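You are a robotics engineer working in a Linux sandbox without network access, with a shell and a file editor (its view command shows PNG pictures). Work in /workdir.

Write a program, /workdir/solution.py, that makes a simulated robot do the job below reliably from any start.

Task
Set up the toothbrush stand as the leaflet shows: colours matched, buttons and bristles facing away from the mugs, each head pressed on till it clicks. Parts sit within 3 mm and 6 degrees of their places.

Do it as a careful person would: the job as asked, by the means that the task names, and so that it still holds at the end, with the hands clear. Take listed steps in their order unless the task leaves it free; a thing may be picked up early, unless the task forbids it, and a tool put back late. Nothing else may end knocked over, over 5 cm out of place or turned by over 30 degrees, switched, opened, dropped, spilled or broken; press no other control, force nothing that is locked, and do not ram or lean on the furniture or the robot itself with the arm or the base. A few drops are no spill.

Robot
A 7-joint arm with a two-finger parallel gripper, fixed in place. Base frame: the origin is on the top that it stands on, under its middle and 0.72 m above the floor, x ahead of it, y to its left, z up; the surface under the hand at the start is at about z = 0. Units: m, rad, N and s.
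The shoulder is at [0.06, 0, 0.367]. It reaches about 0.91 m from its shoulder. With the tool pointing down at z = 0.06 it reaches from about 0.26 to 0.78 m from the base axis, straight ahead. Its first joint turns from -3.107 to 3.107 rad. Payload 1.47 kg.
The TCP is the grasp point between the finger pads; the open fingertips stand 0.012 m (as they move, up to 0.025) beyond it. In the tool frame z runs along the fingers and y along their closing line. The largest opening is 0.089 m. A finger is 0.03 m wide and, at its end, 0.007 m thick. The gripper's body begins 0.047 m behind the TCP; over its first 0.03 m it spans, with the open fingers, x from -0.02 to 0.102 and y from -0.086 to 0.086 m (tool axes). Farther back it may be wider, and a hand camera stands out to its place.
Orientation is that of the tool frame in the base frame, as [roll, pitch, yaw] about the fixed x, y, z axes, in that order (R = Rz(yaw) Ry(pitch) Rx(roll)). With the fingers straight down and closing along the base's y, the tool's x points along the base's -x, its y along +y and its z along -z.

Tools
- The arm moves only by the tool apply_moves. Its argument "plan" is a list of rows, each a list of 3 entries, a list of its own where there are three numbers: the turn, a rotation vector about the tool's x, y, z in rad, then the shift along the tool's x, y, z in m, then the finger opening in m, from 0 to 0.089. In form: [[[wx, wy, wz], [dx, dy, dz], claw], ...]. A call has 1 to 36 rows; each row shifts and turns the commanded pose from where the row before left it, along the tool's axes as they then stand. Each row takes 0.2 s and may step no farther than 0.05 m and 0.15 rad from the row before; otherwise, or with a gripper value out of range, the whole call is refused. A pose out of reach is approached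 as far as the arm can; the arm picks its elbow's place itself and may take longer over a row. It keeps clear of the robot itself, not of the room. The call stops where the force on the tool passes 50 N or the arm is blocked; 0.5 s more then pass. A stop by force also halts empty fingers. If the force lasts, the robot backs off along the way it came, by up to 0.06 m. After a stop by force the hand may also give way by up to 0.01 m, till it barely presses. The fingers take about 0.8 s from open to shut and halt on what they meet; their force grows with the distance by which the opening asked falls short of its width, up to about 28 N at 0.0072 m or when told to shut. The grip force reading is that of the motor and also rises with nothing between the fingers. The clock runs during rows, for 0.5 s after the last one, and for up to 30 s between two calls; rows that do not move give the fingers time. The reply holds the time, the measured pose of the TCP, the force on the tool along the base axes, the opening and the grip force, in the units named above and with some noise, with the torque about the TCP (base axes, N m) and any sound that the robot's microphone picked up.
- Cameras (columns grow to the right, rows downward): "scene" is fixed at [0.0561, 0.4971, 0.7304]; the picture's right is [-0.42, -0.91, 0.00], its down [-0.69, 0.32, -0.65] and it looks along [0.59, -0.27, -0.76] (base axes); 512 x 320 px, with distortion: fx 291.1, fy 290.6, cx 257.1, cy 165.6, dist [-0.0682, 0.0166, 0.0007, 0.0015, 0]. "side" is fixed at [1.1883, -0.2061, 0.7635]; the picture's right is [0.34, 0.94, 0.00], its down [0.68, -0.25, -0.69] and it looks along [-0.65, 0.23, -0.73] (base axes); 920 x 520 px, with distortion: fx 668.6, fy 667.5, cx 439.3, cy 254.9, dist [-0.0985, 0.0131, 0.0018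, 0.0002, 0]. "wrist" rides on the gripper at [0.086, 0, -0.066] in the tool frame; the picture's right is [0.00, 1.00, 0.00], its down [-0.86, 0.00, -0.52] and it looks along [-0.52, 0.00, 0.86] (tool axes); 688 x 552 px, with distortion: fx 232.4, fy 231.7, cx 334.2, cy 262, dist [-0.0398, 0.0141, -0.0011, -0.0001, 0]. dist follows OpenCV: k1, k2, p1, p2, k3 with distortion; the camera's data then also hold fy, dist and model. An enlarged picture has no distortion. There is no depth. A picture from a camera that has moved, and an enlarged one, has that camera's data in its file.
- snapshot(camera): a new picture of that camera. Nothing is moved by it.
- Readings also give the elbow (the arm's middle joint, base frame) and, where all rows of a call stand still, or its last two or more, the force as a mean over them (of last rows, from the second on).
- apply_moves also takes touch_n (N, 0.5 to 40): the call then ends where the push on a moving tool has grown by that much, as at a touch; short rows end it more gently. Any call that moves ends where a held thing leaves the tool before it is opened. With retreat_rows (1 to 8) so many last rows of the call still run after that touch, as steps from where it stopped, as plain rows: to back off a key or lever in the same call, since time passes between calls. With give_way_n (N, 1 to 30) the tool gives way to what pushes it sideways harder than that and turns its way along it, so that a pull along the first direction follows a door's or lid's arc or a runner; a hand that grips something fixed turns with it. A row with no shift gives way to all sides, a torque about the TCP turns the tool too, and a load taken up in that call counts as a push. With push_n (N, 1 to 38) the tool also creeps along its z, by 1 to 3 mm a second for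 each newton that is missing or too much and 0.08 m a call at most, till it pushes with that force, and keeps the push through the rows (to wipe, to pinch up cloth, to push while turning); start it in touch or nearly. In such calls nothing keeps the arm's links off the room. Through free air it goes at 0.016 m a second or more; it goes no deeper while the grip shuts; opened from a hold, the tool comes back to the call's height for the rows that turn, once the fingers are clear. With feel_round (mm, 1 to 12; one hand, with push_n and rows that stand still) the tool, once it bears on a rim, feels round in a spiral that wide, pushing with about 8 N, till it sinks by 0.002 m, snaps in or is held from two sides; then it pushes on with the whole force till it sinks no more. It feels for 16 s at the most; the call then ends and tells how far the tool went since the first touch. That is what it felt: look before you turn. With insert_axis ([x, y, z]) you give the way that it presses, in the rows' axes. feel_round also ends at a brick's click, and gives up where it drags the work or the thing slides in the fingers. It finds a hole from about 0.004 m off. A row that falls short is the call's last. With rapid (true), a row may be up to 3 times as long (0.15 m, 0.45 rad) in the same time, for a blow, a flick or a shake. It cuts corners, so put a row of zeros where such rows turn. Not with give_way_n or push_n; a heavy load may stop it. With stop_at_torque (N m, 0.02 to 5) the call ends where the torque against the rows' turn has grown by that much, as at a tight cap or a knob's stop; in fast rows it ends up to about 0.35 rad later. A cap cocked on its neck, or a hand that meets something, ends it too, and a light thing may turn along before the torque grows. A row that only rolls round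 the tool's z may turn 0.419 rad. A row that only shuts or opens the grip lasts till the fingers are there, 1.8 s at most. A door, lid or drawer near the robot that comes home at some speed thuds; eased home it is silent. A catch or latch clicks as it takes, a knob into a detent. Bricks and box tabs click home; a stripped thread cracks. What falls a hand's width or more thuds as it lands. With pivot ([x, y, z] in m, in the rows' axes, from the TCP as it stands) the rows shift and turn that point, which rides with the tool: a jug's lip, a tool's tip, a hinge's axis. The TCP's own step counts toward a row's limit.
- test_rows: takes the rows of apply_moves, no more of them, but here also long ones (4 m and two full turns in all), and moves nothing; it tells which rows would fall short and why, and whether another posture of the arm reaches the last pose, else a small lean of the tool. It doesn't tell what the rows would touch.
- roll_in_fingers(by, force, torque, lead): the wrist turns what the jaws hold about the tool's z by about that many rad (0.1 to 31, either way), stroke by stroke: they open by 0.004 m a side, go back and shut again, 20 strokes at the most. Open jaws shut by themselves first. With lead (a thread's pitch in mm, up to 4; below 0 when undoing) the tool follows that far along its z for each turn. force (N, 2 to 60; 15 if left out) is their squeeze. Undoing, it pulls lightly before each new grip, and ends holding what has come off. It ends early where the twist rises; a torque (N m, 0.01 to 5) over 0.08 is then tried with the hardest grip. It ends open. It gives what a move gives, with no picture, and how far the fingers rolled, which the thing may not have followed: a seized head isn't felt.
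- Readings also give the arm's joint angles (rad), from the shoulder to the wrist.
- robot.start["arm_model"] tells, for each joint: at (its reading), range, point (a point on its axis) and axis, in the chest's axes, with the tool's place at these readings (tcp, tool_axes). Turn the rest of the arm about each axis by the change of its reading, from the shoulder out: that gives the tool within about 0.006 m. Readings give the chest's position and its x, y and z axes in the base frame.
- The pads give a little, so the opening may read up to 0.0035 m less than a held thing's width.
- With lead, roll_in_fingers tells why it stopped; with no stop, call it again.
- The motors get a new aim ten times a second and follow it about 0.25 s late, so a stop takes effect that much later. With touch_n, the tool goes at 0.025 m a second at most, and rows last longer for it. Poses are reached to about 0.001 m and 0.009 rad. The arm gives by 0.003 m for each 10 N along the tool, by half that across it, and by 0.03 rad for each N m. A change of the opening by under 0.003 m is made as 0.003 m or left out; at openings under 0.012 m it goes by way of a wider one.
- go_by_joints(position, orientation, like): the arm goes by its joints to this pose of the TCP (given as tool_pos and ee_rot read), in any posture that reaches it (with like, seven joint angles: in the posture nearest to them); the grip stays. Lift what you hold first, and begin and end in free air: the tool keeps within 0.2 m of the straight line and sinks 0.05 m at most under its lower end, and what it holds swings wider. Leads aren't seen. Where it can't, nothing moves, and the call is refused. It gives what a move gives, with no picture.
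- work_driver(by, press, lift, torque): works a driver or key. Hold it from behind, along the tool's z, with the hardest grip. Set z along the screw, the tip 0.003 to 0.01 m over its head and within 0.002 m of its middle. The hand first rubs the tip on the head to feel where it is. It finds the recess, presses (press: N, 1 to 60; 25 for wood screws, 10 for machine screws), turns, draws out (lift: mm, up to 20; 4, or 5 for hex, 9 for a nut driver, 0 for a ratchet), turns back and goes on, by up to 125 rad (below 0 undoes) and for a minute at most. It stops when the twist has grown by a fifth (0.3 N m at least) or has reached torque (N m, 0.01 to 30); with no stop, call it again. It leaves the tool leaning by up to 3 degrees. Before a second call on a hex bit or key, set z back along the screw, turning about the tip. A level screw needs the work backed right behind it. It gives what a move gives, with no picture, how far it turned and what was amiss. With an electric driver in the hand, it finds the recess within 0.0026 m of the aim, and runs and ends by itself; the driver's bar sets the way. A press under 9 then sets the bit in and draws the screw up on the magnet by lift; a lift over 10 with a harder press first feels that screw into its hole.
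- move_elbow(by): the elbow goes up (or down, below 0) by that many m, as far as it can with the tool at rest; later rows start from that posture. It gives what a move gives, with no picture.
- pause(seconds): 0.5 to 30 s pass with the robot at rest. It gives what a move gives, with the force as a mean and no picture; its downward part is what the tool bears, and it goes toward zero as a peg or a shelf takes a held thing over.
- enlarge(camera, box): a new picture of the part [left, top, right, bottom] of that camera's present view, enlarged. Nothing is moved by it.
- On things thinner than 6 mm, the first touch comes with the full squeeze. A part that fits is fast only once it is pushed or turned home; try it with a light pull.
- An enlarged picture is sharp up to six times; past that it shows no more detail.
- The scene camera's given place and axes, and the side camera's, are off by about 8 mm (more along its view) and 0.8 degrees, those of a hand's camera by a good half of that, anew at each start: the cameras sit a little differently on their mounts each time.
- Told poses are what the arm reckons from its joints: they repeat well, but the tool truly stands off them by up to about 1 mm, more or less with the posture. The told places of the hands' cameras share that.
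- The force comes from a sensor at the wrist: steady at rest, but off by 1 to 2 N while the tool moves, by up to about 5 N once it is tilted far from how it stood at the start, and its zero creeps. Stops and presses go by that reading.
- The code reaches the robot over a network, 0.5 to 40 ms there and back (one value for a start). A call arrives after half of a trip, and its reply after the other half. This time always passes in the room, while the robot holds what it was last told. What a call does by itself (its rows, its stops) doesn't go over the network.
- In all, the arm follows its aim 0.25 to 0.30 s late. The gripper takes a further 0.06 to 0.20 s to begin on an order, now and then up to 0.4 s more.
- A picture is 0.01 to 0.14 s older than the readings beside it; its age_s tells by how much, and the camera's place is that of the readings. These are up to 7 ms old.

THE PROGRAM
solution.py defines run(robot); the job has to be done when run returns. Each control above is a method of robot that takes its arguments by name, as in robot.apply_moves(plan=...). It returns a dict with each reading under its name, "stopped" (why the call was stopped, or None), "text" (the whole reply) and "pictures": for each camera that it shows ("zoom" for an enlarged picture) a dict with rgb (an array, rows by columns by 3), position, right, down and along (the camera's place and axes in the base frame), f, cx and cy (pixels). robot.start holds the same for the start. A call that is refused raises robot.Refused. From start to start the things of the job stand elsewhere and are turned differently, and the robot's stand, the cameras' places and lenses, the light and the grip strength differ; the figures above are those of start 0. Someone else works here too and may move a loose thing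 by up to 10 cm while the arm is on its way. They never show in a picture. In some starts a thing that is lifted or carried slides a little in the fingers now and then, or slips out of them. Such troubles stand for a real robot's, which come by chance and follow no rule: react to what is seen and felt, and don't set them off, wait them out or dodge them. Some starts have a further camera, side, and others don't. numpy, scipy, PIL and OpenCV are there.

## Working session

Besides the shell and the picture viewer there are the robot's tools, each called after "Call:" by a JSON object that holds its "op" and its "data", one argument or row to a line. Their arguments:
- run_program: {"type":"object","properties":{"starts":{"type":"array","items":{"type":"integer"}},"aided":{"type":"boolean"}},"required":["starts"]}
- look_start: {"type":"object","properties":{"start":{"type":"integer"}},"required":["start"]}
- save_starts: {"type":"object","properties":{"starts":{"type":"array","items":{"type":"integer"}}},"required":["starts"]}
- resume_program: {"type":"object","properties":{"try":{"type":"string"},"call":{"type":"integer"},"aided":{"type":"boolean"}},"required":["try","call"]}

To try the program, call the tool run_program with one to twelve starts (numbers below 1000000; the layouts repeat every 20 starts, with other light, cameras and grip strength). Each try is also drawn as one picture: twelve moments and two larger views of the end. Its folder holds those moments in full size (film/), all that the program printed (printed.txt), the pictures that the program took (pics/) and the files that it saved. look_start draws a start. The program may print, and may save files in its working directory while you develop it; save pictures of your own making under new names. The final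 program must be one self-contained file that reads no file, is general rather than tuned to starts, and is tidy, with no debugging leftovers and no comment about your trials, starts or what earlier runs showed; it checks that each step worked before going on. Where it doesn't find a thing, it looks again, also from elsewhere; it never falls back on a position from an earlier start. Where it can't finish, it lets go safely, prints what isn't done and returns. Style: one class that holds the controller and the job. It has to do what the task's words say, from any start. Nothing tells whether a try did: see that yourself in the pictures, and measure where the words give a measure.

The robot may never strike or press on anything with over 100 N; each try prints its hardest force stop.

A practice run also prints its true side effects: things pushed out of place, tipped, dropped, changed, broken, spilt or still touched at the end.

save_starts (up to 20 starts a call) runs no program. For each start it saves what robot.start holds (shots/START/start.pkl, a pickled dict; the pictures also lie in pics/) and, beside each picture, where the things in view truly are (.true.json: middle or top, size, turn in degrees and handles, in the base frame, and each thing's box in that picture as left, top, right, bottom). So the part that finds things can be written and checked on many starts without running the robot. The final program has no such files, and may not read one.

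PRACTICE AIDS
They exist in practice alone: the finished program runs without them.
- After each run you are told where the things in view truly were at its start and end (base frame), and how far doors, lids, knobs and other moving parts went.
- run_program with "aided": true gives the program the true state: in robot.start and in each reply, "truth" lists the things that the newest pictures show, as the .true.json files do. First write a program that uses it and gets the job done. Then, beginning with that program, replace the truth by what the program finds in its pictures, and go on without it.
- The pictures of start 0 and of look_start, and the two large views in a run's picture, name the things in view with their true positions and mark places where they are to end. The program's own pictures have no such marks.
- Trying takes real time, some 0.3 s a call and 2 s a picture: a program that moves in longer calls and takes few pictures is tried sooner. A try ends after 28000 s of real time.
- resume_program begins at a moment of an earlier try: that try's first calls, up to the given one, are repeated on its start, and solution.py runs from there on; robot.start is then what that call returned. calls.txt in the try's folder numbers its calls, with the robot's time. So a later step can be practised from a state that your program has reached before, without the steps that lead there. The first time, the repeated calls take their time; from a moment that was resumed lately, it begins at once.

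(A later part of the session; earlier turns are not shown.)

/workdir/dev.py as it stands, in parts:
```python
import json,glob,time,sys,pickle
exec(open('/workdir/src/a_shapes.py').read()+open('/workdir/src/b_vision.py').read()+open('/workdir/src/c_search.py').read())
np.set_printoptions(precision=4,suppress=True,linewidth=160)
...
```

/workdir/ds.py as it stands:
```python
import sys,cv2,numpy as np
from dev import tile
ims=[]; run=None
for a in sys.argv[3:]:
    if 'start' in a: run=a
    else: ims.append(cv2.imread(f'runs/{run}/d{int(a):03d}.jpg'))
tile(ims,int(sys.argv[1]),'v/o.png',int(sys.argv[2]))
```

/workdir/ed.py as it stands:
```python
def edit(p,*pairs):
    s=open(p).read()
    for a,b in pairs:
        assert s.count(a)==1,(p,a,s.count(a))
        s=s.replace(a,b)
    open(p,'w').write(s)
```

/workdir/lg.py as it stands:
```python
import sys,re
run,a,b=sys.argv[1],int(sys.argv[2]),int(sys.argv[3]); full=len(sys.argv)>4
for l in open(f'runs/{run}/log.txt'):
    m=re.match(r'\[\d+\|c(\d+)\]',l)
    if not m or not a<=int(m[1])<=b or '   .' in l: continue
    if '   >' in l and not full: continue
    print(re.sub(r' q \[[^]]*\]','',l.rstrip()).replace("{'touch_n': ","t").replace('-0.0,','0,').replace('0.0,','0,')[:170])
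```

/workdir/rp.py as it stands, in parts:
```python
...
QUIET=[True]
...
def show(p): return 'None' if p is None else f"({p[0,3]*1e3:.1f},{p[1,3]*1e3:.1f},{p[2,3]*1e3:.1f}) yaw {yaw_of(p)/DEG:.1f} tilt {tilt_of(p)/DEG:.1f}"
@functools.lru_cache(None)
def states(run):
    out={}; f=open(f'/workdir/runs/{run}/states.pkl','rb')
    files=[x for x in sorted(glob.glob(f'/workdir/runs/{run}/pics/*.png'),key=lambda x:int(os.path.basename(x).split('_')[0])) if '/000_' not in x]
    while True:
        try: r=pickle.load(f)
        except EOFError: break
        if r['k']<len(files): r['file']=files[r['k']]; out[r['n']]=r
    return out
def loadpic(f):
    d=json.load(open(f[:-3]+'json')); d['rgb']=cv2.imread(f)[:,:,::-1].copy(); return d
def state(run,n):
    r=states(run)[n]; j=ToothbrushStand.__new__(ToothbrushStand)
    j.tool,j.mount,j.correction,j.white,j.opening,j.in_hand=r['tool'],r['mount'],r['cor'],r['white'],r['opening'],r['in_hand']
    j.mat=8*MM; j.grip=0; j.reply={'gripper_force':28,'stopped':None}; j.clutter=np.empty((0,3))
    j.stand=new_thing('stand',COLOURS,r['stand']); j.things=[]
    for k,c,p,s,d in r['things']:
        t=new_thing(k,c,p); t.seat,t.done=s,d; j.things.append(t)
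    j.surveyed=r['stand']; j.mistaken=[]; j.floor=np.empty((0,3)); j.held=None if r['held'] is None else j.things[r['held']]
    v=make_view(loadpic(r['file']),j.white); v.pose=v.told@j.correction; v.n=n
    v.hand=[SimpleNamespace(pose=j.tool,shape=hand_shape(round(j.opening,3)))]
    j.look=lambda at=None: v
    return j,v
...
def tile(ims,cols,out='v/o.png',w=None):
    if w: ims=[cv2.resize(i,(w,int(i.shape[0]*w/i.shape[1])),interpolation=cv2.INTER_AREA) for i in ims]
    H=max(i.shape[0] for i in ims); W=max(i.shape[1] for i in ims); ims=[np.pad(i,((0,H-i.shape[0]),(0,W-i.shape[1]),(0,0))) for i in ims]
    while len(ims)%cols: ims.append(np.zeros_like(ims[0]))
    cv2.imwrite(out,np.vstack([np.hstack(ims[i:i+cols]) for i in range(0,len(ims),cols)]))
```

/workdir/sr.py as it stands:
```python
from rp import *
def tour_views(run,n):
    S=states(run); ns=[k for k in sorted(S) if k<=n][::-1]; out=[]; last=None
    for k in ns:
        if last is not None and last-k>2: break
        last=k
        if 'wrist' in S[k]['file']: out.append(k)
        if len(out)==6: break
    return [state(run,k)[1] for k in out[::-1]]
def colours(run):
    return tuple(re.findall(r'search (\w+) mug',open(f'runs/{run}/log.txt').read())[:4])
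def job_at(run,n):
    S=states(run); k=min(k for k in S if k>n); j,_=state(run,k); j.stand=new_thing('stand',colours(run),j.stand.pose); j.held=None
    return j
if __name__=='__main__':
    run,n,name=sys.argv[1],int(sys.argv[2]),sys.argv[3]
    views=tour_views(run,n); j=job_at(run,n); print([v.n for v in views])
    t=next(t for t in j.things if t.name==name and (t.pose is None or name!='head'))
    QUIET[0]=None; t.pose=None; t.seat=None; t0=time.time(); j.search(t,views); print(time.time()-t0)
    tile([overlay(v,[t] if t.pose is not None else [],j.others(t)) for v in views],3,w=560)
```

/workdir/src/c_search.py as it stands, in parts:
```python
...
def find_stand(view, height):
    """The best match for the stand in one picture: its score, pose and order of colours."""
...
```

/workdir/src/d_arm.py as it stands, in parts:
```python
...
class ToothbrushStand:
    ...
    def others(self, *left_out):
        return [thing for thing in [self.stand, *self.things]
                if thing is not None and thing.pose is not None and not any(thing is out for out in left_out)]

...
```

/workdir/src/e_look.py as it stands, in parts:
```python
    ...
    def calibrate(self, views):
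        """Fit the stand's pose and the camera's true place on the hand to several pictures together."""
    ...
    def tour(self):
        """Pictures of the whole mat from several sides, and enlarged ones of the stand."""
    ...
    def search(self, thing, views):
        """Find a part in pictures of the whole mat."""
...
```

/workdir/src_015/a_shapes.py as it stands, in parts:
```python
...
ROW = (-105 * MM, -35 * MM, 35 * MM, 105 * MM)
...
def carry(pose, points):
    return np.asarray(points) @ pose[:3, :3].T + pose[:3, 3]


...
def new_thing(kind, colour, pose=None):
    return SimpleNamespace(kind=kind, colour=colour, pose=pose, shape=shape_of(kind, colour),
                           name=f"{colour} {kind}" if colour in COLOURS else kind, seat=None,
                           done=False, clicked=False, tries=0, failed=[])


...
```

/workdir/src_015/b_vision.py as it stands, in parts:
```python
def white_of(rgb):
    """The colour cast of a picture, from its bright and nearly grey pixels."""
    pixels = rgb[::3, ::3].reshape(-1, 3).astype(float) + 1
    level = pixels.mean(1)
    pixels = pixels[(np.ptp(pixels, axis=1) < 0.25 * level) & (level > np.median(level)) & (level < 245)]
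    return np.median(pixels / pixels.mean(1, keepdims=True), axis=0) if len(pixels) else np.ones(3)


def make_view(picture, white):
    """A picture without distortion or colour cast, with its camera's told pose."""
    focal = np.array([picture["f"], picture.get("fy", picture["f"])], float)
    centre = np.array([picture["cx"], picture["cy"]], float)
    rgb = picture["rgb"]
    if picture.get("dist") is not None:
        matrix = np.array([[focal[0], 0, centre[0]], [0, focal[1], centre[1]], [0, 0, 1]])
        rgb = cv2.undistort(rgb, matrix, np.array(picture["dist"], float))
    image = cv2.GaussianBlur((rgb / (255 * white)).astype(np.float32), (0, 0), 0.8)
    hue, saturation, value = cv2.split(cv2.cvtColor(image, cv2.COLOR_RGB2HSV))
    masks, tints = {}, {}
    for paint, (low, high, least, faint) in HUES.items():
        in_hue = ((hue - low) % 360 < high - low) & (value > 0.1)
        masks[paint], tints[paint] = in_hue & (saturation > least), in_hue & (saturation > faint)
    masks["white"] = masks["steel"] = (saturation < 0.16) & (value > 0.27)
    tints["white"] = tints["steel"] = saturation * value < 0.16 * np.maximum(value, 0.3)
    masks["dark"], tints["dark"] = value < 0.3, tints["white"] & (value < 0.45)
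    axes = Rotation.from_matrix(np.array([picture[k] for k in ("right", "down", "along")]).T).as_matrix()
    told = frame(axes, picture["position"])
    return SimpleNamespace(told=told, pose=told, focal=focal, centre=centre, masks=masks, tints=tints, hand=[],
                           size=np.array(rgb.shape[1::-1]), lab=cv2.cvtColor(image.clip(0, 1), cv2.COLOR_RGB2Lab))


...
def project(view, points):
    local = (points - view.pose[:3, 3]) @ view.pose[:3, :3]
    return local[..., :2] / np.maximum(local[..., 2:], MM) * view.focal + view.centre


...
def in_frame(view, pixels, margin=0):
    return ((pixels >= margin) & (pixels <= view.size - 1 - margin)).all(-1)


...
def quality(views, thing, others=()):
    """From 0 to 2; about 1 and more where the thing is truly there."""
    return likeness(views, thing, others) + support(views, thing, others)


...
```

```bash
cd /workdir; python3 - <<'E'
from sr import *
run='016_start414'; S=states(run); print(S[sorted(S)[3]]['white'])
ims=[cv2.imread(f'runs/{run}/pics/000_wrist.png')[::-1,::-1]]+[cv2.imread(S[k]['file'])[::-1,::-1] for k in sorted(S)[1:6]]
tile(ims,3,w=560)
E
head -60 runs/016_start414/log.txt | grep -E "cal|search|stand" | cut -c1-120
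```

```text
[1.0925 1.0339 0.8761]
[29|c19] stand 0.26484375
[29|c19] cal [-2.7  -4.61 -7.38] [ 0.07  0.13 -0.27] (487.5,-22.8,26.0) yaw 135.2 tilt 0.0 0.7585937500000001
[29|c19] search blue mug None 1.62 (657.0,-282.3,8.0) yaw -0.0 tilt 0.0
[29|c19] search pink mug None 1.79 (553.8,-233.3,8.0) yaw 0.0 tilt 0.0
[29|c19] search green mug None 1.63 (716.8,-212.0,8.0) yaw -0.0 tilt 0.0
[29|c19] search yellow mug None 1.71 (620.8,-165.8,8.0) yaw -0.0 tilt 0.0
[29|c19] search blue handle None 1.28 (244.9,73.5,8.0) yaw 141.7 tilt 0.0
[29|c19] search pink handle None 0.75 None
[29|c19] search green handle None 1.08 (304.8,133.8,8.0) yaw 151.3 tilt 0.0
[29|c19] search yellow handle None 1.18 (248.1,189.9,8.0) yaw 117.9 tilt 0.0
[29|c19] search blue ring None 1.89 (585.3,23.0,8.0) yaw -0.0 tilt 0.0
[29|c19] search pink ring None 1.75 (483.2,210.1,8.0) yaw 0.0 tilt 0.0
[29|c19] search green ring None 1.86 (585.1,83.9,8.0) yaw -0.0 tilt 0.0
[29|c19] search yellow ring None 1.91 (424.7,131.5,8.0) yaw -0.0 tilt 0.0
```

View /workdir/v/o.png

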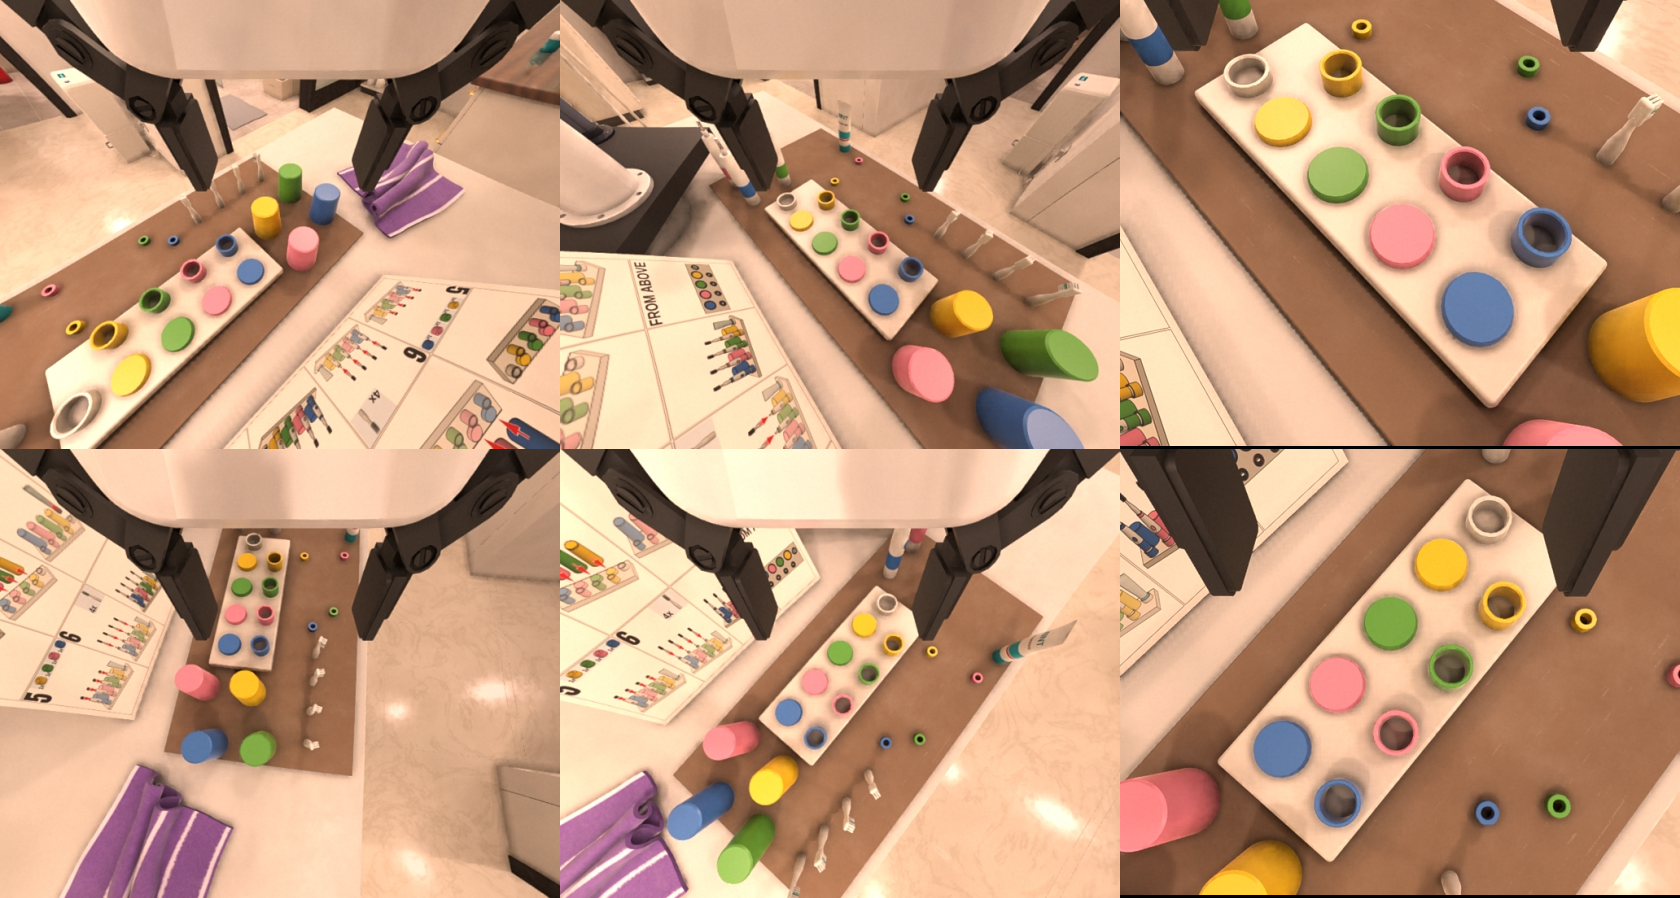

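Call:
{"op": "save_starts", "data": {
  "starts": [1000,1001,1002,1003,1004,1005,1006,1007,1008,1009,1010,1011,1012,1013,1014,1015,1016,1017,1018,1019]
}}

```text
shots/1000: start.pkl, pics/000_scene.true.json, pics/000_wrist.true.json, pics/000_side.true.json
shots/1001: start.pkl, pics/000_scene.true.json, pics/000_wrist.true.json, pics/000_side.true.json
start 1002: the simulator could not run this start; take another
shots/1003: start.pkl, pics/000_scene.true.json, pics/000_wrist.true.json, pics/000_side.true.json
shots/1004: start.pkl, pics/000_scene.true.json, pics/000_wrist.true.json, pics/000_side.true.json
shots/1005: start.pkl, pics/000_scene.true.json, pics/000_wrist.true.json, pics/000_side.true.json
shots/1006: start.pkl, pics/000_scene.true.json, pics/000_wrist.true.json, pics/000_side.true.json
shots/1007: start.pkl, pics/000_scene.true.json, pics/000_wrist.true.json, pics/000_side.true.json
shots/1008: start.pkl, pics/000_scene.true.json, pics/000_wrist.true.json, pics/000_side.true.json
shots/1009: start.pkl, pics/000_scene.true.json, pics/000_wrist.true.json, pics/000_side.true.json
shots/1010: start.pkl, pics/000_scene.true.json, pics/000_wrist.true.json, pics/000_side.true.json
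shots/1011: start.pkl, pics/000_scene.true.json, pics/000_wrist.true.json, pics/000_side.true.json
shots/1012: start.pkl, pics/000_scene.true.json, pics/000_wrist.true.json, pics/000_side.true.json
shots/1013: start.pkl, pics/000_scene.true.json, pics/000_wrist.true.json, pics/000_side.true.json
shots/1014: start.pkl, pics/000_scene.true.json, pics/000_wrist.true.json, pics/000_side.true.json
shots/1015: start.pkl, pics/000_scene.true.json, pics/000_wrist.true.json, pics/000_side.true.json
shots/1016: start.pkl, pics/000_scene.true.json, pics/000_wrist.true.json, pics/000_side.true.json
shots/1017: start.pkl, pics/000_scene.true.json, pics/000_wrist.true.json, pics/000_side.true.json
shots/1018: start.pkl, pics/000_scene.true.json, pics/000_wrist.true.json, pics/000_side.true.json
shots/1019: start.pkl, pics/000_scene.true.json, pics/000_wrist.true.json, pics/000_side.true.json
```

```bash
cd /workdir; ls shots | wc -l; ls shots | sort -n | tr '\n' ' '; df -h . | tail -1; du -sh runs shots
```

```text
39
0 1 2 3 4 5 6 7 8 9 10 11 12 13 14 15 16 17 18 19 1000 1001 1003 1004 1005 1006 1007 1008 1009 1010 1011 1012 1013 1014 1015 1016 1017 1018 1019 /dev/vda        252G  7.3G   74G   9% /
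5.7G	runs
171M	shots
```

Call:
{"op": "save_starts", "data": {
  "starts": [1020,1021,1022,1023,1024,1025,1026,1027,1028,1029,1030,1031,1032,1033,1034,1035,1036,1037,1038,1039]
}}

```text
shots/1020: start.pkl, pics/000_scene.true.json, pics/000_wrist.true.json, pics/000_side.true.json
shots/1021: start.pkl, pics/000_scene.true.json, pics/000_wrist.true.json, pics/000_side.true.json
shots/1022: start.pkl, pics/000_scene.true.json, pics/000_wrist.true.json, pics/000_side.true.json
shots/1023: start.pkl, pics/000_scene.true.json, pics/000_wrist.true.json, pics/000_side.true.json
shots/1024: start.pkl, pics/000_scene.true.json, pics/000_wrist.true.json, pics/000_side.true.json
shots/1025: start.pkl, pics/000_scene.true.json, pics/000_wrist.true.json, pics/000_side.true.json
shots/1026: start.pkl, pics/000_scene.true.json, pics/000_wrist.true.json, pics/000_side.true.json
shots/1027: start.pkl, pics/000_scene.true.json, pics/000_wrist.true.json, pics/000_side.true.json
shots/1028: start.pkl, pics/000_scene.true.json, pics/000_wrist.true.json, pics/000_side.true.json
shots/1029: start.pkl, pics/000_scene.true.json, pics/000_wrist.true.json, pics/000_side.true.json
shots/1030: start.pkl, pics/000_scene.true.json, pics/000_wrist.true.json, pics/000_side.true.json
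shots/1031: start.pkl, pics/000_scene.true.json, pics/000_wrist.true.json, pics/000_side.true.json
shots/1032: start.pkl, pics/000_scene.true.json, pics/000_wrist.true.json, pics/000_side.true.json
shots/1033: start.pkl, pics/000_scene.true.json, pics/000_wrist.true.json, pics/000_side.true.json
shots/1034: start.pkl, pics/000_scene.true.json, pics/000_wrist.true.json, pics/000_side.true.json
shots/1035: start.pkl, pics/000_scene.true.json, pics/000_wrist.true.json, pics/000_side.true.json
shots/1036: start.pkl, pics/000_scene.true.json, pics/000_wrist.true.json, pics/000_side.true.json
shots/1037: start.pkl, pics/000_scene.true.json, pics/000_wrist.true.json, pics/000_side.true.json
shots/1038: start.pkl, pics/000_scene.true.json, pics/000_wrist.true.json, pics/000_side.true.json
shots/1039: start.pkl, pics/000_scene.true.json, pics/000_wrist.true.json, pics/000_side.true.json
```

Call:
{"op": "save_starts", "data": {
  "starts": [1040,1041,1042,1043,1044,1045,1046,1047,1048,1049,1050,1051,1052,1053,1054,1055,1056,1057,1058,1059]
}}

```text
shots/1040: start.pkl, pics/000_scene.true.json, pics/000_wrist.true.json, pics/000_side.true.json
shots/1041: start.pkl, pics/000_scene.true.json, pics/000_wrist.true.json, pics/000_side.true.json
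shots/1042: start.pkl, pics/000_scene.true.json, pics/000_wrist.true.json, pics/000_side.true.json
shots/1043: start.pkl, pics/000_scene.true.json, pics/000_wrist.true.json, pics/000_side.true.json
shots/1044: start.pkl, pics/000_scene.true.json, pics/000_wrist.true.json, pics/000_side.true.json
shots/1045: start.pkl, pics/000_scene.true.json, pics/000_wrist.true.json, pics/000_side.true.json
shots/1046: start.pkl, pics/000_scene.true.json, pics/000_wrist.true.json, pics/000_side.true.json
shots/1047: start.pkl, pics/000_scene.true.json, pics/000_wrist.true.json, pics/000_side.true.json
shots/1048: start.pkl, pics/000_scene.true.json, pics/000_wrist.true.json, pics/000_side.true.json
shots/1049: start.pkl, pics/000_scene.true.json, pics/000_wrist.true.json, pics/000_side.true.json
shots/1050: start.pkl, pics/000_scene.true.json, pics/000_wrist.true.json, pics/000_side.true.json
shots/1051: start.pkl, pics/000_scene.true.json, pics/000_wrist.true.json, pics/000_side.true.json
shots/1052: start.pkl, pics/000_scene.true.json, pics/000_wrist.true.json, pics/000_side.true.json
shots/1053: start.pkl, pics/000_scene.true.json, pics/000_wrist.true.json, pics/000_side.true.json
shots/1054: start.pkl, pics/000_scene.true.json, pics/000_wrist.true.json, pics/000_side.true.json
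shots/1055: start.pkl, pics/000_scene.true.json, pics/000_wrist.true.json, pics/000_side.true.json
shots/1056: start.pkl, pics/000_scene.true.json, pics/000_wrist.true.json, pics/000_side.true.json
shots/1057: start.pkl, pics/000_scene.true.json, pics/000_wrist.true.json, pics/000_side.true.json
shots/1058: start.pkl, pics/000_scene.true.json, pics/000_wrist.true.json, pics/000_side.true.json
shots/1059: start.pkl, pics/000_scene.true.json, pics/000_wrist.true.json, pics/000_side.true.json
```

```bash
cd /workdir; python3 - <<'E'
from rp import *
fs=sorted(glob.glob('shots/*/pics/000_wrist.png'))+sorted(glob.glob('runs/01[3-6]*/pics/000_wrist.png'))
print(len(fs))
ims=[]
for f in fs:
    im=cv2.resize(cv2.imread(f)[::-1,::-1],(138,110),interpolation=cv2.INTER_AREA); cv2.putText(im,f.split('/')[1].split('start')[-1],(2,12),0,0.4,(0,0,255),1); ims.append(im)
tile(ims,13)
E
```

```text
114
```

View /workdir/v/o.png

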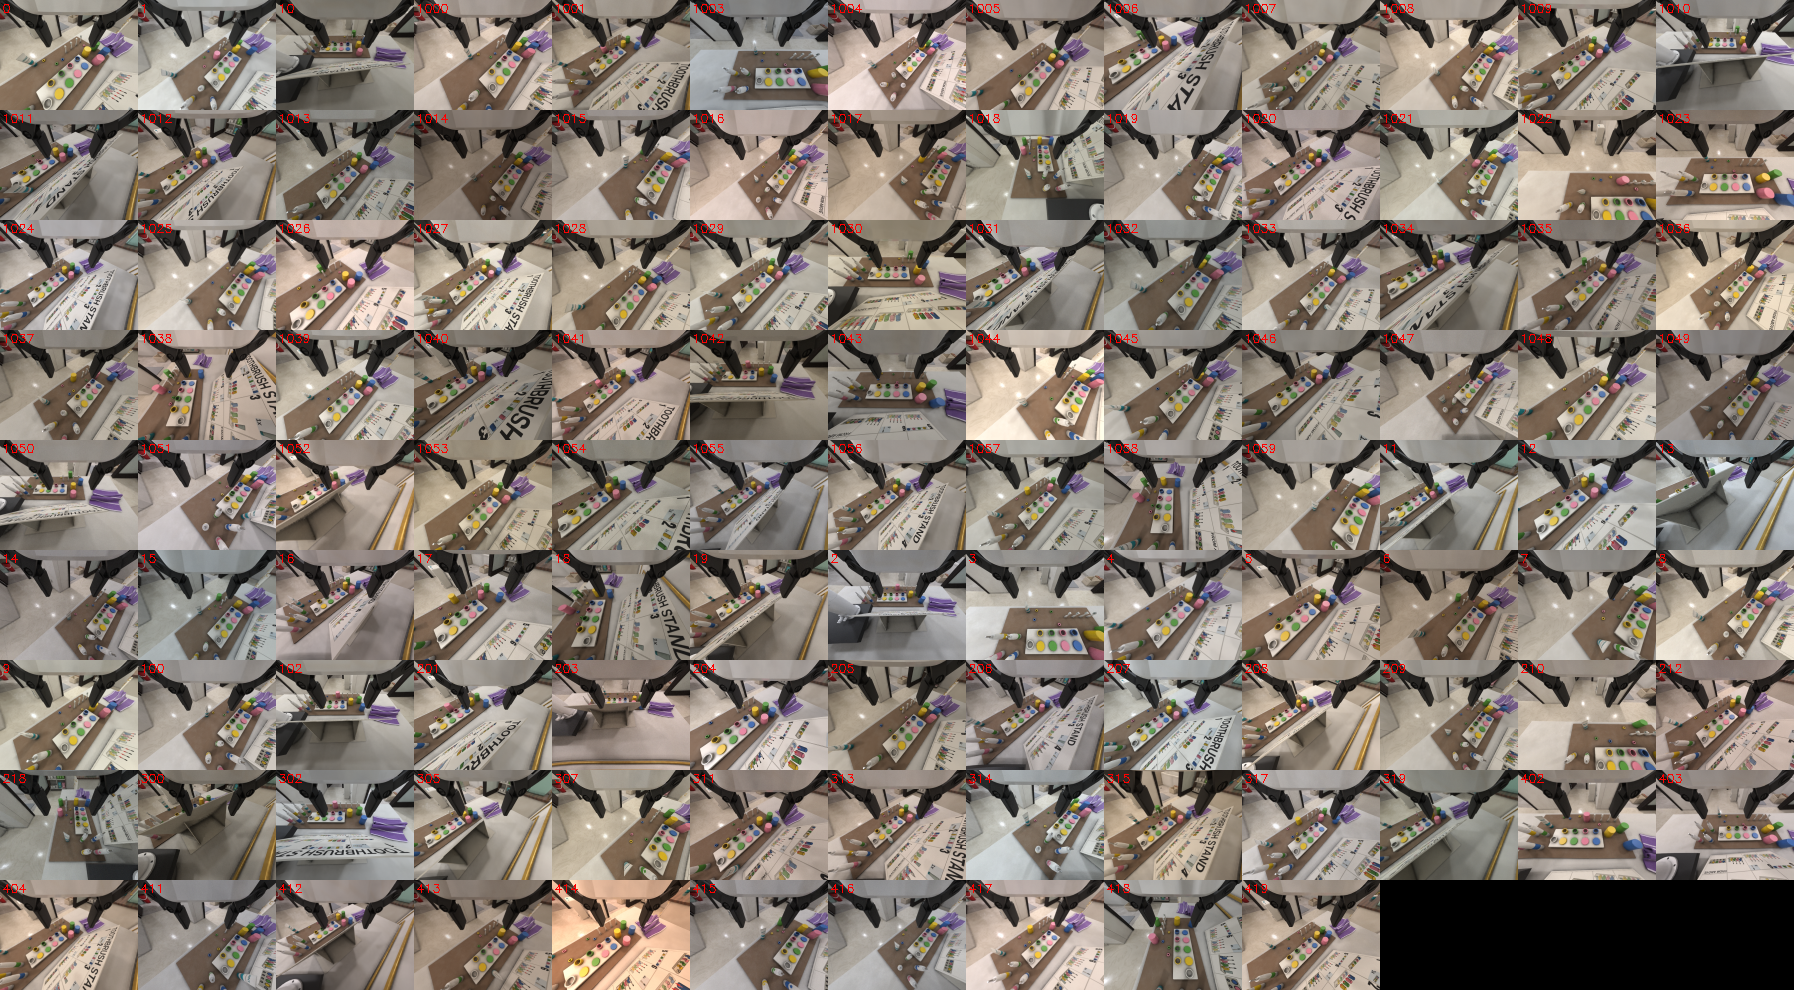

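```bash
cd /workdir; python3 - <<'E'
from sr import *
def new(rgb):
    pixels = rgb[::3, ::3].reshape(-1, 3).astype(float) + 1
    pixels = pixels[pixels.max(1) < 252]
    pixels = pixels[pixels.mean(1) > np.median(pixels.mean(1))]
    shares = pixels / pixels.mean(1, keepdims=True)
    white = np.median(shares, axis=0)
    return np.median(shares[np.ptp(shares / white, axis=1) < 0.2], axis=0)
for d in sorted(glob.glob('runs/01[3-6]_start*')):
    run=d[5:]; S=states(run); ns=sorted(S)
    rgb=cv2.imread(d+'/pics/000_wrist.png')[:,:,::-1]
    st=S[ns[12]]['stand']; cor=S[ns[12]]['cor']; px=[]; tour=[]
    for k in ns[:11]:
        pic=loadpic(S[k]['file'])
        if 'zoom' in S[k]['file']:
            v=make_view(pic,np.ones(3)); v.pose=v.told@cor
            p=np.rint(project(v,carry(st,[(x+0.035,y,0) for x in ROW for y in (0.032,0.09)]))).astype(int); p=p[in_frame(v,p)]
            px+=list(pic['rgb'][p[:,1],p[:,0]])
        else: tour.append(new(pic['rgb']))
    m=np.median(px,axis=0); o,n=white_of(rgb),new(rgb)
    if abs(o-n).max()>0.006 or abs(m/m.mean()/n-1).max()>0.04 or abs(np.median(tour,axis=0)/n-1).max()>0.02: print(run[-3:],o.round(2),'new/old',(n/o).round(2),'plate',m,(m/m.mean()/n).round(2),'tour',(np.median(tour,axis=0)/n).round(2))
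E
```

```text
414 [1.09 1.03 0.88] new/old [1.11 0.94 0.92] plate [255.  212.5 173. ] [0.98 1.02 1.  ] tour [1. 1. 1.]
```

```bash
cd /workdir; python3 - <<'E'
from ed import edit
edit('src/b_vision.py',
('''    pixels = rgb[::3, ::3].reshape(-1, 3).astype(float) + 1
    level = pixels.mean(1)
    pixels = pixels[(np.ptp(pixels, axis=1) < 0.25 * level) & (level > np.median(level)) & (level < 245)]
    return np.median(pixels / pixels.mean(1, keepdims=True), axis=0) if len(pixels) else np.ones(3)
''','''    pixels = rgb[::3, ::3].reshape(-1, 3).astype(float) + 1
    pixels = pixels[pixels.max(1) < 252]
    pixels = pixels[pixels.mean(1) >= np.median(pixels.mean(1))]
    shares = pixels / pixels.mean(1, keepdims=True)
    tinge = np.ptp(shares / np.median(shares, axis=0), axis=1)
    return np.median(shares[tinge <= max(0.2, tinge.min())], axis=0)
'''),
('''    image = cv2.GaussianBlur((rgb / (255 * white)).astype(np.float32), (0, 0), 0.8)
''','''    image = cv2.GaussianBlur(np.minimum(rgb / (255 * white), 1 / white.max()).astype(np.float32), (0, 0), 0.8)
'''),
('image.clip(0, 1), cv2','image, cv2'))
edit('rp.py',("r['cor'],r['white'],","r['cor'],white_run(run),"),("def state(run,n):","@functools.lru_cache(None)\ndef white_run(run): return white_of(cv2.imread(f'/workdir/runs/{run}/pics/000_wrist.png')[:,:,::-1])\ndef state(run,n):"))
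E
cat > sv.py <<'E'
from sr import *
for run in sys.argv[1:]:
    S=states(run); ns=[k for k in sorted(S) if not S[k]['things']]
    j,first=state(run,ns[0]); j.correction=np.eye(4)
    views=[state(run,k)[1] for k in ns]
    close=[v for v in views if 'zoom' in S[v.n]['file']]; wide=[v for v in views if 'zoom' not in S[v.n]['file']]
    sc,pose,order=find_stand(wide[0],0.026); j.stand=new_thing('stand',order,pose); j.surveyed=pose; j.things=[]
    QUIET[0]=False; j.calibrate(close); QUIET[0]=True
    for v in wide: v.pose=v.told@j.correction
    j.things=[new_thing(k,c) for k in ("mug","handle","ring") for c in order]+[new_thing('tube',None)]+[new_thing('head',None) for _ in ROW]
    for t in j.things: j.search(t,wide)
    print(run,round(sc,2),[None if t.pose is None else round(quality(wide,t,j.others(t)),1) for t in j.things],flush=True)
E
python3 sv.py 016_start414 016_start413 014_start204 | cut -c1-200; grep -h "] cal" runs/016_start413/log.txt runs/014_start204/log.txt
```

```text
cal [-2.79 -4.47 -7.43] [ 0.09  0.14 -0.28] (487.5,-22.8,26.0) yaw 135.2 tilt 0.0 0.9953124999999999
016_start414 1.0 [1.9, 1.6, 1.8, 1.6, 1.7, 1.6, 1.6, 1.6, 1.8, 1.6, 1.8, 1.8, 1.4, 1.5, 1.4, 1.3, 1.1]
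cal [-1.43  2.49  2.5 ] [-0.5   0.05 -0.06] (487.8,-92.5,26.0) yaw 135.2 tilt 0.0 1.0
016_start413 1.0 [1.8, 1.4, 1.7, 1.6, 1.5, 1.4, 1.6, 1.5, 1.8, 1.3, 1.8, 1.7, 1.4, 1.3, 1.3, 1.2, 0.9]
cal [ 1.11 -0.08 -1.88] [-0.48 -0.8  -0.15] (522.0,13.8,26.0) yaw 134.9 tilt 0.0 0.9992187499999999
014_start204 0.96 [1.8, 1.6, 1.8, 1.8, 1.6, 1.5, 1.6, 1.5, 1.8, 1.7, 1.8, 1.8, 1.4, 1.6, 1.6, 1.5, 1.3]
[29|c19] cal [-1.58  2.45  2.53] [-0.5   0.08 -0.11] (487.8,-92.5,26.0) yaw 135.2 tilt 0.0 0.9992187499999999
[30|c19] cal [ 1.12 -0.07 -1.87] [-0.48 -0.81 -0.15] (522.0,13.8,26.0) yaw 134.9 tilt 0.0 0.9992187499999999
```

```bash
cd /workdir; python3 lg.py 016_start413 40 56 f | cut -c1-150; python3 sr.py 016_start413 70 "green mug" | tail -9
```

```text
[87|c40] placed blue mug [1.49, 1.45, 1.39] (515.4,-213.3,25.5) yaw 15.2 tilt 0.3 d[-0.1, 0.7, -0.1] r[0, -0.3, -120.0]
[87|c40] RESULT blue mug blue
[87|c40] PLAN green mug green 0.2 lean -0.1 heading 135 (416.1,-115.4,25.6) yaw -74.8 tilt 0.0
[94|c41]   > 18  [0.7112, -0.2818, 0.2011] F [0.1, -0.1, -0.4] w 0.0675 0.1
[96|c43]   > 5  [0.7112, -0.282, 0.1281] F [0.2, 0, -0.3] w 0.0675 0.0
[96|c44] sight green mug 1.79 (712.0,-284.3,8.0) yaw 0.0 tilt 0.0 d[0, -2.0, -0.0] r[0, 0, 0.0]
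[97|c45]   > 2  [0.7114, -0.2835, 0.1272] F [0.1, 0.1, -0.2] w 0.0675 0.1
[100|c46]   > 15 t5} [0.7118, -0.2829, 0.0739] F [0.1, -0.1, -0.3] w 0.0675 0.2
[100|c47] sight green mug 1.62 (712.1,-284.9,8.0) yaw 0.0 tilt 0.0 d[0.1, -0.6, -0.0] r[0, 0, 0.0]
[102|c48]   > 2  [0.7114, -0.2835, 0.0738] F [0.1, 0, -0.3] w 0.0675 0.0
[103|c49]   > 3  [0.7112, -0.2835, 0.0738] F [0.1, -0.2, -0.3] w 0.0516 27.0
[105|c50]   > 5  [0.7111, -0.2835, 0.096] F [0, -0.1, -0.6] w 0.0516 27.8
[105|c51] load green mug 1.75 1.75 (712.3,-283.8,30.1) yaw 0.0 tilt 0.5 change d[-0.5, -1.0, 0.0] r[0.3, -0.4, 0.0]
[106|c52]   > 24  [0.6993, -0.2568, 0.1886] F [-0.6, 0, -0.4] w 0.0 14.0 stopped in row 6: the held thing left the tool; the commanded pose is now the
[106|c52] SETBACK the green mug slipped out of the fingers
[108|c53]   > 3  [0.6992, -0.2563, 0.1889] F [-0.1, 0, -0.1] w 0.0621 0.1
[115|c54]   > 12  [0.6997, -0.2567, 0.2878] F [-0.1, 0, -0.4] w 0.0621 0.1
[120|c55]   > 19  [0.4438, -0.1843, 0.2602] F [0.1, -0.1, -0.2] w 0.0888 0.1
  .    cand green mug green 0.53 (413.9,-115.1,29.2) yaw 135.2 tilt 3.1
  .    cand green mug None 0.15 (449.5,-113.5,33.1) yaw 8.0 tilt 109.5
  .    cand green mug None 0.37 (435.0,-84.0,35.5) yaw -7.9 tilt 122.4
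  .    cand green mug None 0.14 (752.0,-323.5,6.8) yaw 1.7 tilt 77.1
  .    cand green mug None 0.13 (766.0,-310.9,24.9) yaw 0.7 tilt 90.2
  .    cand green mug None 0.19 (738.4,-318.3,5.1) yaw 7.1 tilt 85.6
  .    cand green mug None 0.29 (735.5,-354.3,25.9) yaw -8.9 tilt 90.9
search green mug None 0.75 None
3.8966622352600098
```

View /workdir/v/o.png

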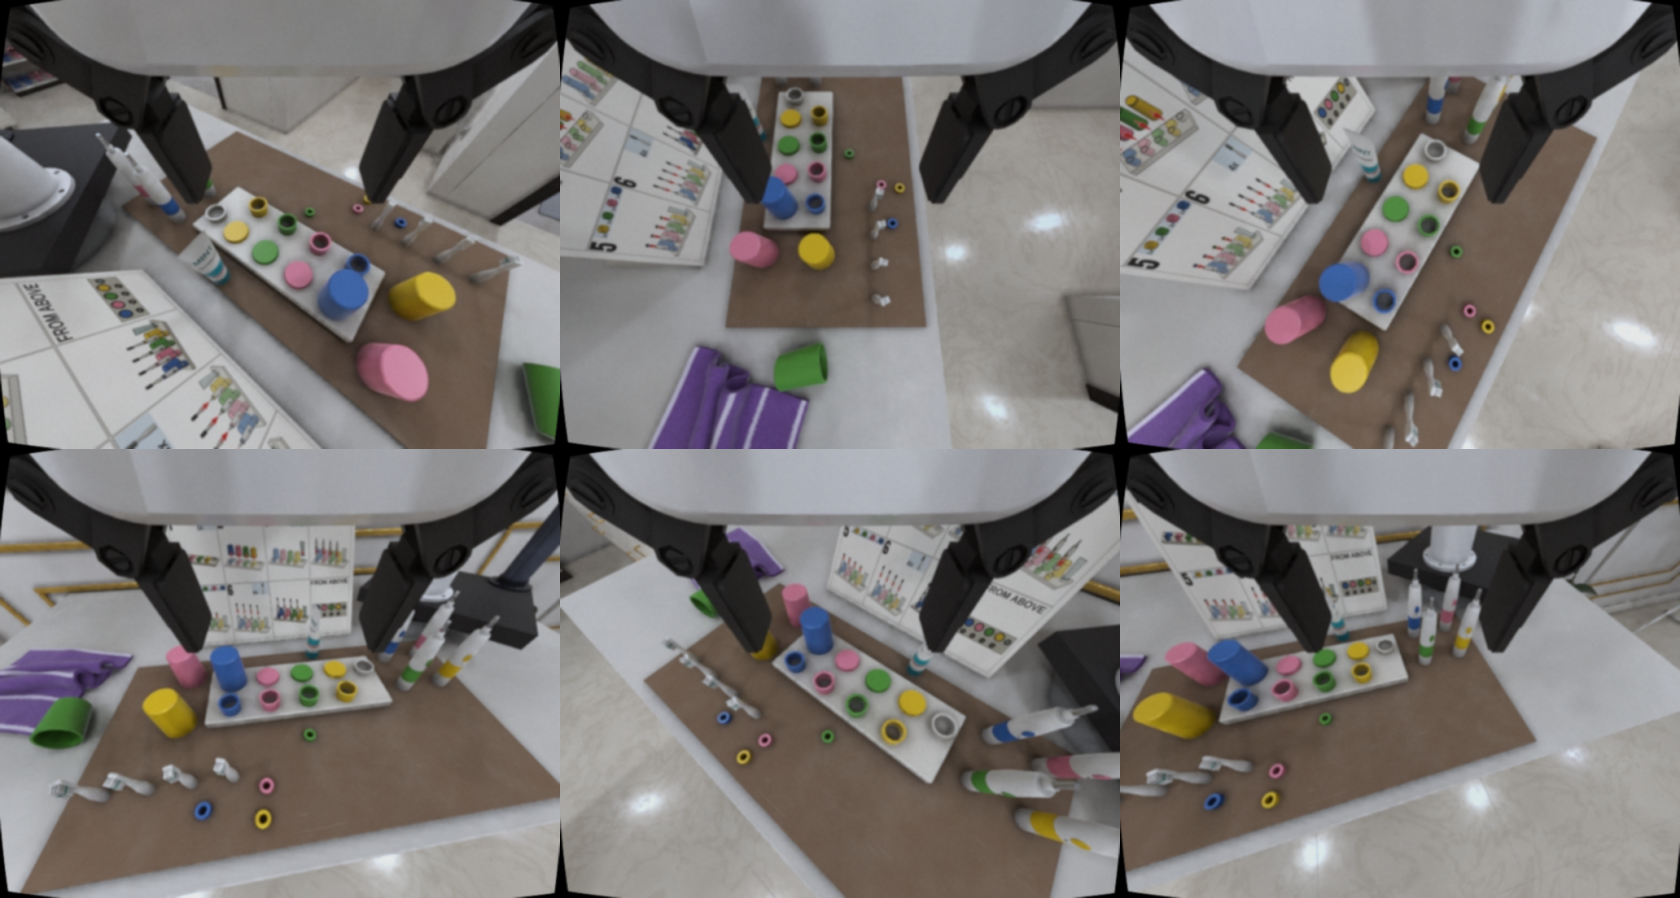

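```bash
cd /workdir; python3 lg.py 016_start411 314 331 f | cut -c1-150; ls runs/016_start411/d3[123]*.jpg | tr '\n' ' ' | sed 's/runs.016_start411.//g'
```

```text
[551|c314]   > 8  [0.4171, 0.1244, 0.22] F [-0.1, -0.3, 0.4] w 0.0132 27.7
[551|c315] seat yellow handle 1.47 (415.0,121.4,26.4) yaw 135.2 tilt 0.2 change d[1.2, -0.1, 0.4] r[0.2, -0.1, -0.0]
[551|c316] load head 1.07 1.07 (415.3,121.6,182.0) yaw 135.2 tilt 1.4 change d[-0.6, 0, 1.4] r[0, 1.3, 0.2]
[554|c317]   > 2  [0.4174, 0.1234, 0.218] F [0.1, -0.3, 0.4] w 0.0132 28.0
[555|c318]   > 6 t4} [0.4172, 0.1238, 0.2137] F [-0.1, -0.2, 0.6] w 0.0132 27.7
[555|c318] entry d[-0.2, -0.3, -1.6] r[0.1, 0.3, -0.0]
[557|c319]   > 22 t6} [0.4179, 0.1242, 0.2115] F [0, -0.4, 1.6] w 0.0132 27.5 stopped in row 8: TOUCH
[557|c319] down d[0.5, 0.1, 15.2] r[0.1, 0.3, -0.0]
[557|c320] load head 1.08 1.08 (415.1,121.4,173.3) yaw 135.0 tilt 0.4 change d[0, -0.2, 0.3] r[0.1, 0.2, 0.1]
[560|c321]   > 3 t20} [0.4181, 0.1244, 0.2113] F [-0.5, -0.3, 6.0] w 0.0132 28.0
[560|c321] stroke [-0.7 -0.6  5.8] d[0.5, 0.4, 14.7] r[0.3, -0.1, -0.1]
[561|c322]   > 3 t20} [0.4182, 0.1246, 0.2111] F [-0.6, -0.1, 10.1] w 0.0132 28.2
[561|c322] stroke [-0.8 -0.4  9.9] d[0.6, 0.6, 14.5] r[-0.3, -0.4, 0.4]
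[562|c323]   > 3 t20} [0.4187, 0.1242, 0.2112] F [-0.6, 0.1, 14.0] w 0.0132 27.4
[562|c323] stroke [-0.8 -0.2 13.8] d[1.1, 0.2, 14.6] r[0.4, -0.2, -0.0]
[563|c324]   > 3 t20} [0.4188, 0.1243, 0.2109] F [-0.4, 0.1, 19.1] w 0.0132 27.8
[563|c324] stroke [-0.6 -0.2 18.9] d[1.2, 0.3, 14.3] r[-0.1, -0.1, 0.0]
[564|c325]   > 4 t20} [0.4166, 0.1234, 0.2108] F [0.3, 0.1, 11.8] w 0.0132 28.1
[564|c325] stroke [ 0.1 -0.2 11.6] d[-1.0, -0.6, 14.2] r[-0.1, 0.3, -0.0]
[566|c326]   > 4 t20} [0.4151, 0.1238, 0.2112] F [0.6, -0.1, 4.8] w 0.0132 28.7
[566|c326] stroke [ 0.4 -0.4  4.6] d[-2.5, -0.2, 14.6] r[-0.2, 0.2, 0.0]
[567|c327]   > 3 t20} [0.4174, 0.1233, 0.2115] F [0, 0.1, 0.9] w 0.0132 28.4
[567|c327] stroke [-0.2 -0.2  0.7] d[-0.2, -0.7, 14.9] r[-0.2, 0.4, 0.0]
[568|c328]   > 2 t20} [0.4171, 0.1243, 0.2114] F [0.4, -0.5, 0.7] w 0.0132 28.3
[568|c328] stroke [ 0.2 -0.8  0.5] d[-0.5, 0.3, 14.8] r[0.4, 0, -0.0]
[570|c329]   > 3  [0.417, 0.1243, 0.2114] F [0, -0.6, 0.5] w 0.0335 0.0  heard: thud, thud
[572|c330]   > 10  [0.4174, 0.1241, 0.2964] F [-0.1, -0.4, 0.3] w 0.0335 0.0
[572|c331] placed head [0.21, 0.06, 0.02, 0.35] (413.0,122.9,158.7) yaw -136.6 tilt 2.8 d[-1.8, 1.8, 0.3] r[0.3, 2.9, 88.2]
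[572|c331] SETBACK the head did not stay in its place
d311.jpg d313.jpg d315.jpg d316.jpg d320.jpg d331.jpg 
```

```bash
cd /workdir; python3 lg.py 016_start411 497 514 f | grep -v stroke | cut -c1-130; python3 lg.py 016_start403 340 358 f | grep -v stroke| cut -c1-130;  python3 ds.py 4 420 016_start411 315 316 320 331
```

```text
[858|c497] seat pink handle 1.42 (513.8,21.7,26.5) yaw 135.7 tilt 0.2 change d[0.7, -1.1, 0.5] r[0.1, -0.1, 0.0]
[858|c498] load head 1.03 1.03 (514.3,21.2,183.0) yaw 135.2 tilt 0.4 change d[-0.4, -0.2, -0.1] r[-0.1, 0.2, 0.1]
[860|c499]   > 3  [0.513, 0.0236, 0.2186] F [-0.2, -0.4, 0.2] w 0.0135 28.0
[862|c500]   > 6 t4} [0.5123, 0.0241, 0.214] F [-0.2, -0.4, -0.2] w 0.0135 27.8
[862|c500] entry d[-0.5, 0.3, -1.6] r[-0.1, -0.3, 0.0]
[864|c501]   > 22 t6} [0.5131, 0.024, 0.2125] F [-0.5, 0, 1.4] w 0.0135 27.8 stopped in row 7: TOUCH
[864|c501] down d[0.3, 0.2, 15.9] r[-0.2, -0.4, -0.1]
[864|c502] load head 1.04 1.04 (513.9,21.6,174.4) yaw 135.0 tilt 0.3 change d[-0.2, -0.2, 0.0] r[0, -0.2, 0.1]
[866|c503]   > 3 t20} [0.5138, 0.0244, 0.2125] F [-0.7, -0.4, 5.3] w 0.0135 27.8
[868|c504]   > 3 t20} [0.5137, 0.0236, 0.2122] F [-0.9, 0.1, 8.2] w 0.0135 27.6
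[869|c505]   > 3 t20} [0.5137, 0.0235, 0.2121] F [-1.1, 0.1, 11.2] w 0.0135 28.2
[870|c506]   > 3 t20} [0.5136, 0.0236, 0.212] F [-1.2, 0, 14.6] w 0.0135 28.3
[871|c507]   > 3 t20} [0.5146, 0.0236, 0.2114] F [-1.1, 0.2, 18.1] w 0.0132 27.3
[872|c508]   > 4 t20} [0.5113, 0.0234, 0.2115] F [0.4, -0.4, 11.3] w 0.0132 28.1
[874|c509]   > 4 t20} [0.5107, 0.0241, 0.2119] F [-0.2, -0.5, 5.8] w 0.0132 28.0
[875|c510]   > 3 t20} [0.512, 0.023, 0.2119] F [-0.2, -0.4, 2.9] w 0.0132 27.5
[876|c511]   > 2 t20} [0.5129, 0.0234, 0.2117] F [-0.3, -0.3, 3.3] w 0.0132 28.3
[878|c512]   > 3  [0.5129, 0.0235, 0.2108] F [-0.6, -0.4, 0.3] w 0.0335 0.0  heard: thud
[880|c513]   > 10  [0.5126, 0.0236, 0.2971] F [-0.2, -0.6, 0.1] w 0.0335 0.1
[880|c514] placed head [0.2, 0.09, 0.04, 0.08] (512.1,22.0,159.2) yaw 133.2 tilt 3.1 d[-1.5, 0.6, 0.8] r[-3.1, -0.9, -1.9]
[880|c514] SETBACK the head did not stay in its place
[574|c340]   > 3 t20} [0.3257, -0.3071, 0.2015] F [0.3, -0.2, 2.4] w 0.0136 27.3
[575|c341]   > 2 t20} [0.3272, -0.3076, 0.2013] F [-0.1, 0, 2.4] w 0.0136 28.0
[577|c342]   > 3  [0.3273, -0.3077, 0.201] F [-0.6, 0, 2.0] w 0.0348 0.1
[579|c343]   > 10  [0.3268, -0.308, 0.288] F [-0.3, -0.1, -0.3] w 0.0348 0.0
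[579|c344] placed head [0.49, 0.41, 0.8, 1.0] (326.9,-306.5,171.4) yaw 79.0 tilt 8.8 d[-0.8, -0.1, 13.6] r[7.0, 5.5, -10.6]
[581|c345]   > 3  [0.3287, -0.3103, 0.2934] F [-0.5, -0.1, -0.1] w 0.0308 0.0
[586|c346]   > 23 t5} [0.3282, -0.3105, 0.2055] F [-0.5, 0, 0.1] w 0.0308 0.0
[586|c347] sight head 1.21 (326.8,-306.7,171.4) yaw 79.0 tilt 8.3 d[0, -0.2, -0.0] r[-0.5, -0.2, 0.0]
[587|c348]   > 2  [0.3284, -0.3098, 0.2065] F [-0.5, 0, 0.0] w 0.0308 0.1
[588|c349]   > 3  [0.3285, -0.3101, 0.2066] F [-0.6, 0, 0.7] w 0.014 28.1
[590|c350]   > 3 t20} [0.3286, -0.3099, 0.2056] F [-0.5, 0.1, 3.4] w 0.014 27.8
[591|c351]   > 3 t20} [0.329, -0.3109, 0.205] F [-0.2, 0.2, 6.5] w 0.014 27.7
[592|c352]   > 3 t20} [0.3294, -0.3118, 0.2045] F [-0.5, 0.7, 10.4] w 0.014 27.2
[594|c353]   > 6  [0.3293, -0.3096, 0.2041] F [0.1, 0.1, 9.0] w 0.014 28.0
[595|c354]   > 4 t20} [0.3281, -0.3082, 0.2042] F [0.2, -0.1, 3.4] w 0.0136 27.7
[596|c355]   > 2 t20} [0.3289, -0.3095, 0.2044] F [-0.2, 0.1, 3.9] w 0.0136 28.1
[598|c356]   > 3  [0.3288, -0.3095, 0.2051] F [-0.7, -0.1, -0.2] w 0.0348 0.2
[601|c357]   > 10  [0.3297, -0.3087, 0.2892] F [-0.7, 0, -0.1] w 0.0348 0.2
[601|c358] placed head [0.37, 0.41, 0.55, 0.51] (326.0,-306.0,169.8) yaw 99.3 tilt 10.7 d[-1.7, 0.4, 12.0] r[9.0, 5.9, 9.6]
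[601|c358] SETBACK the head did not stay in its place
```

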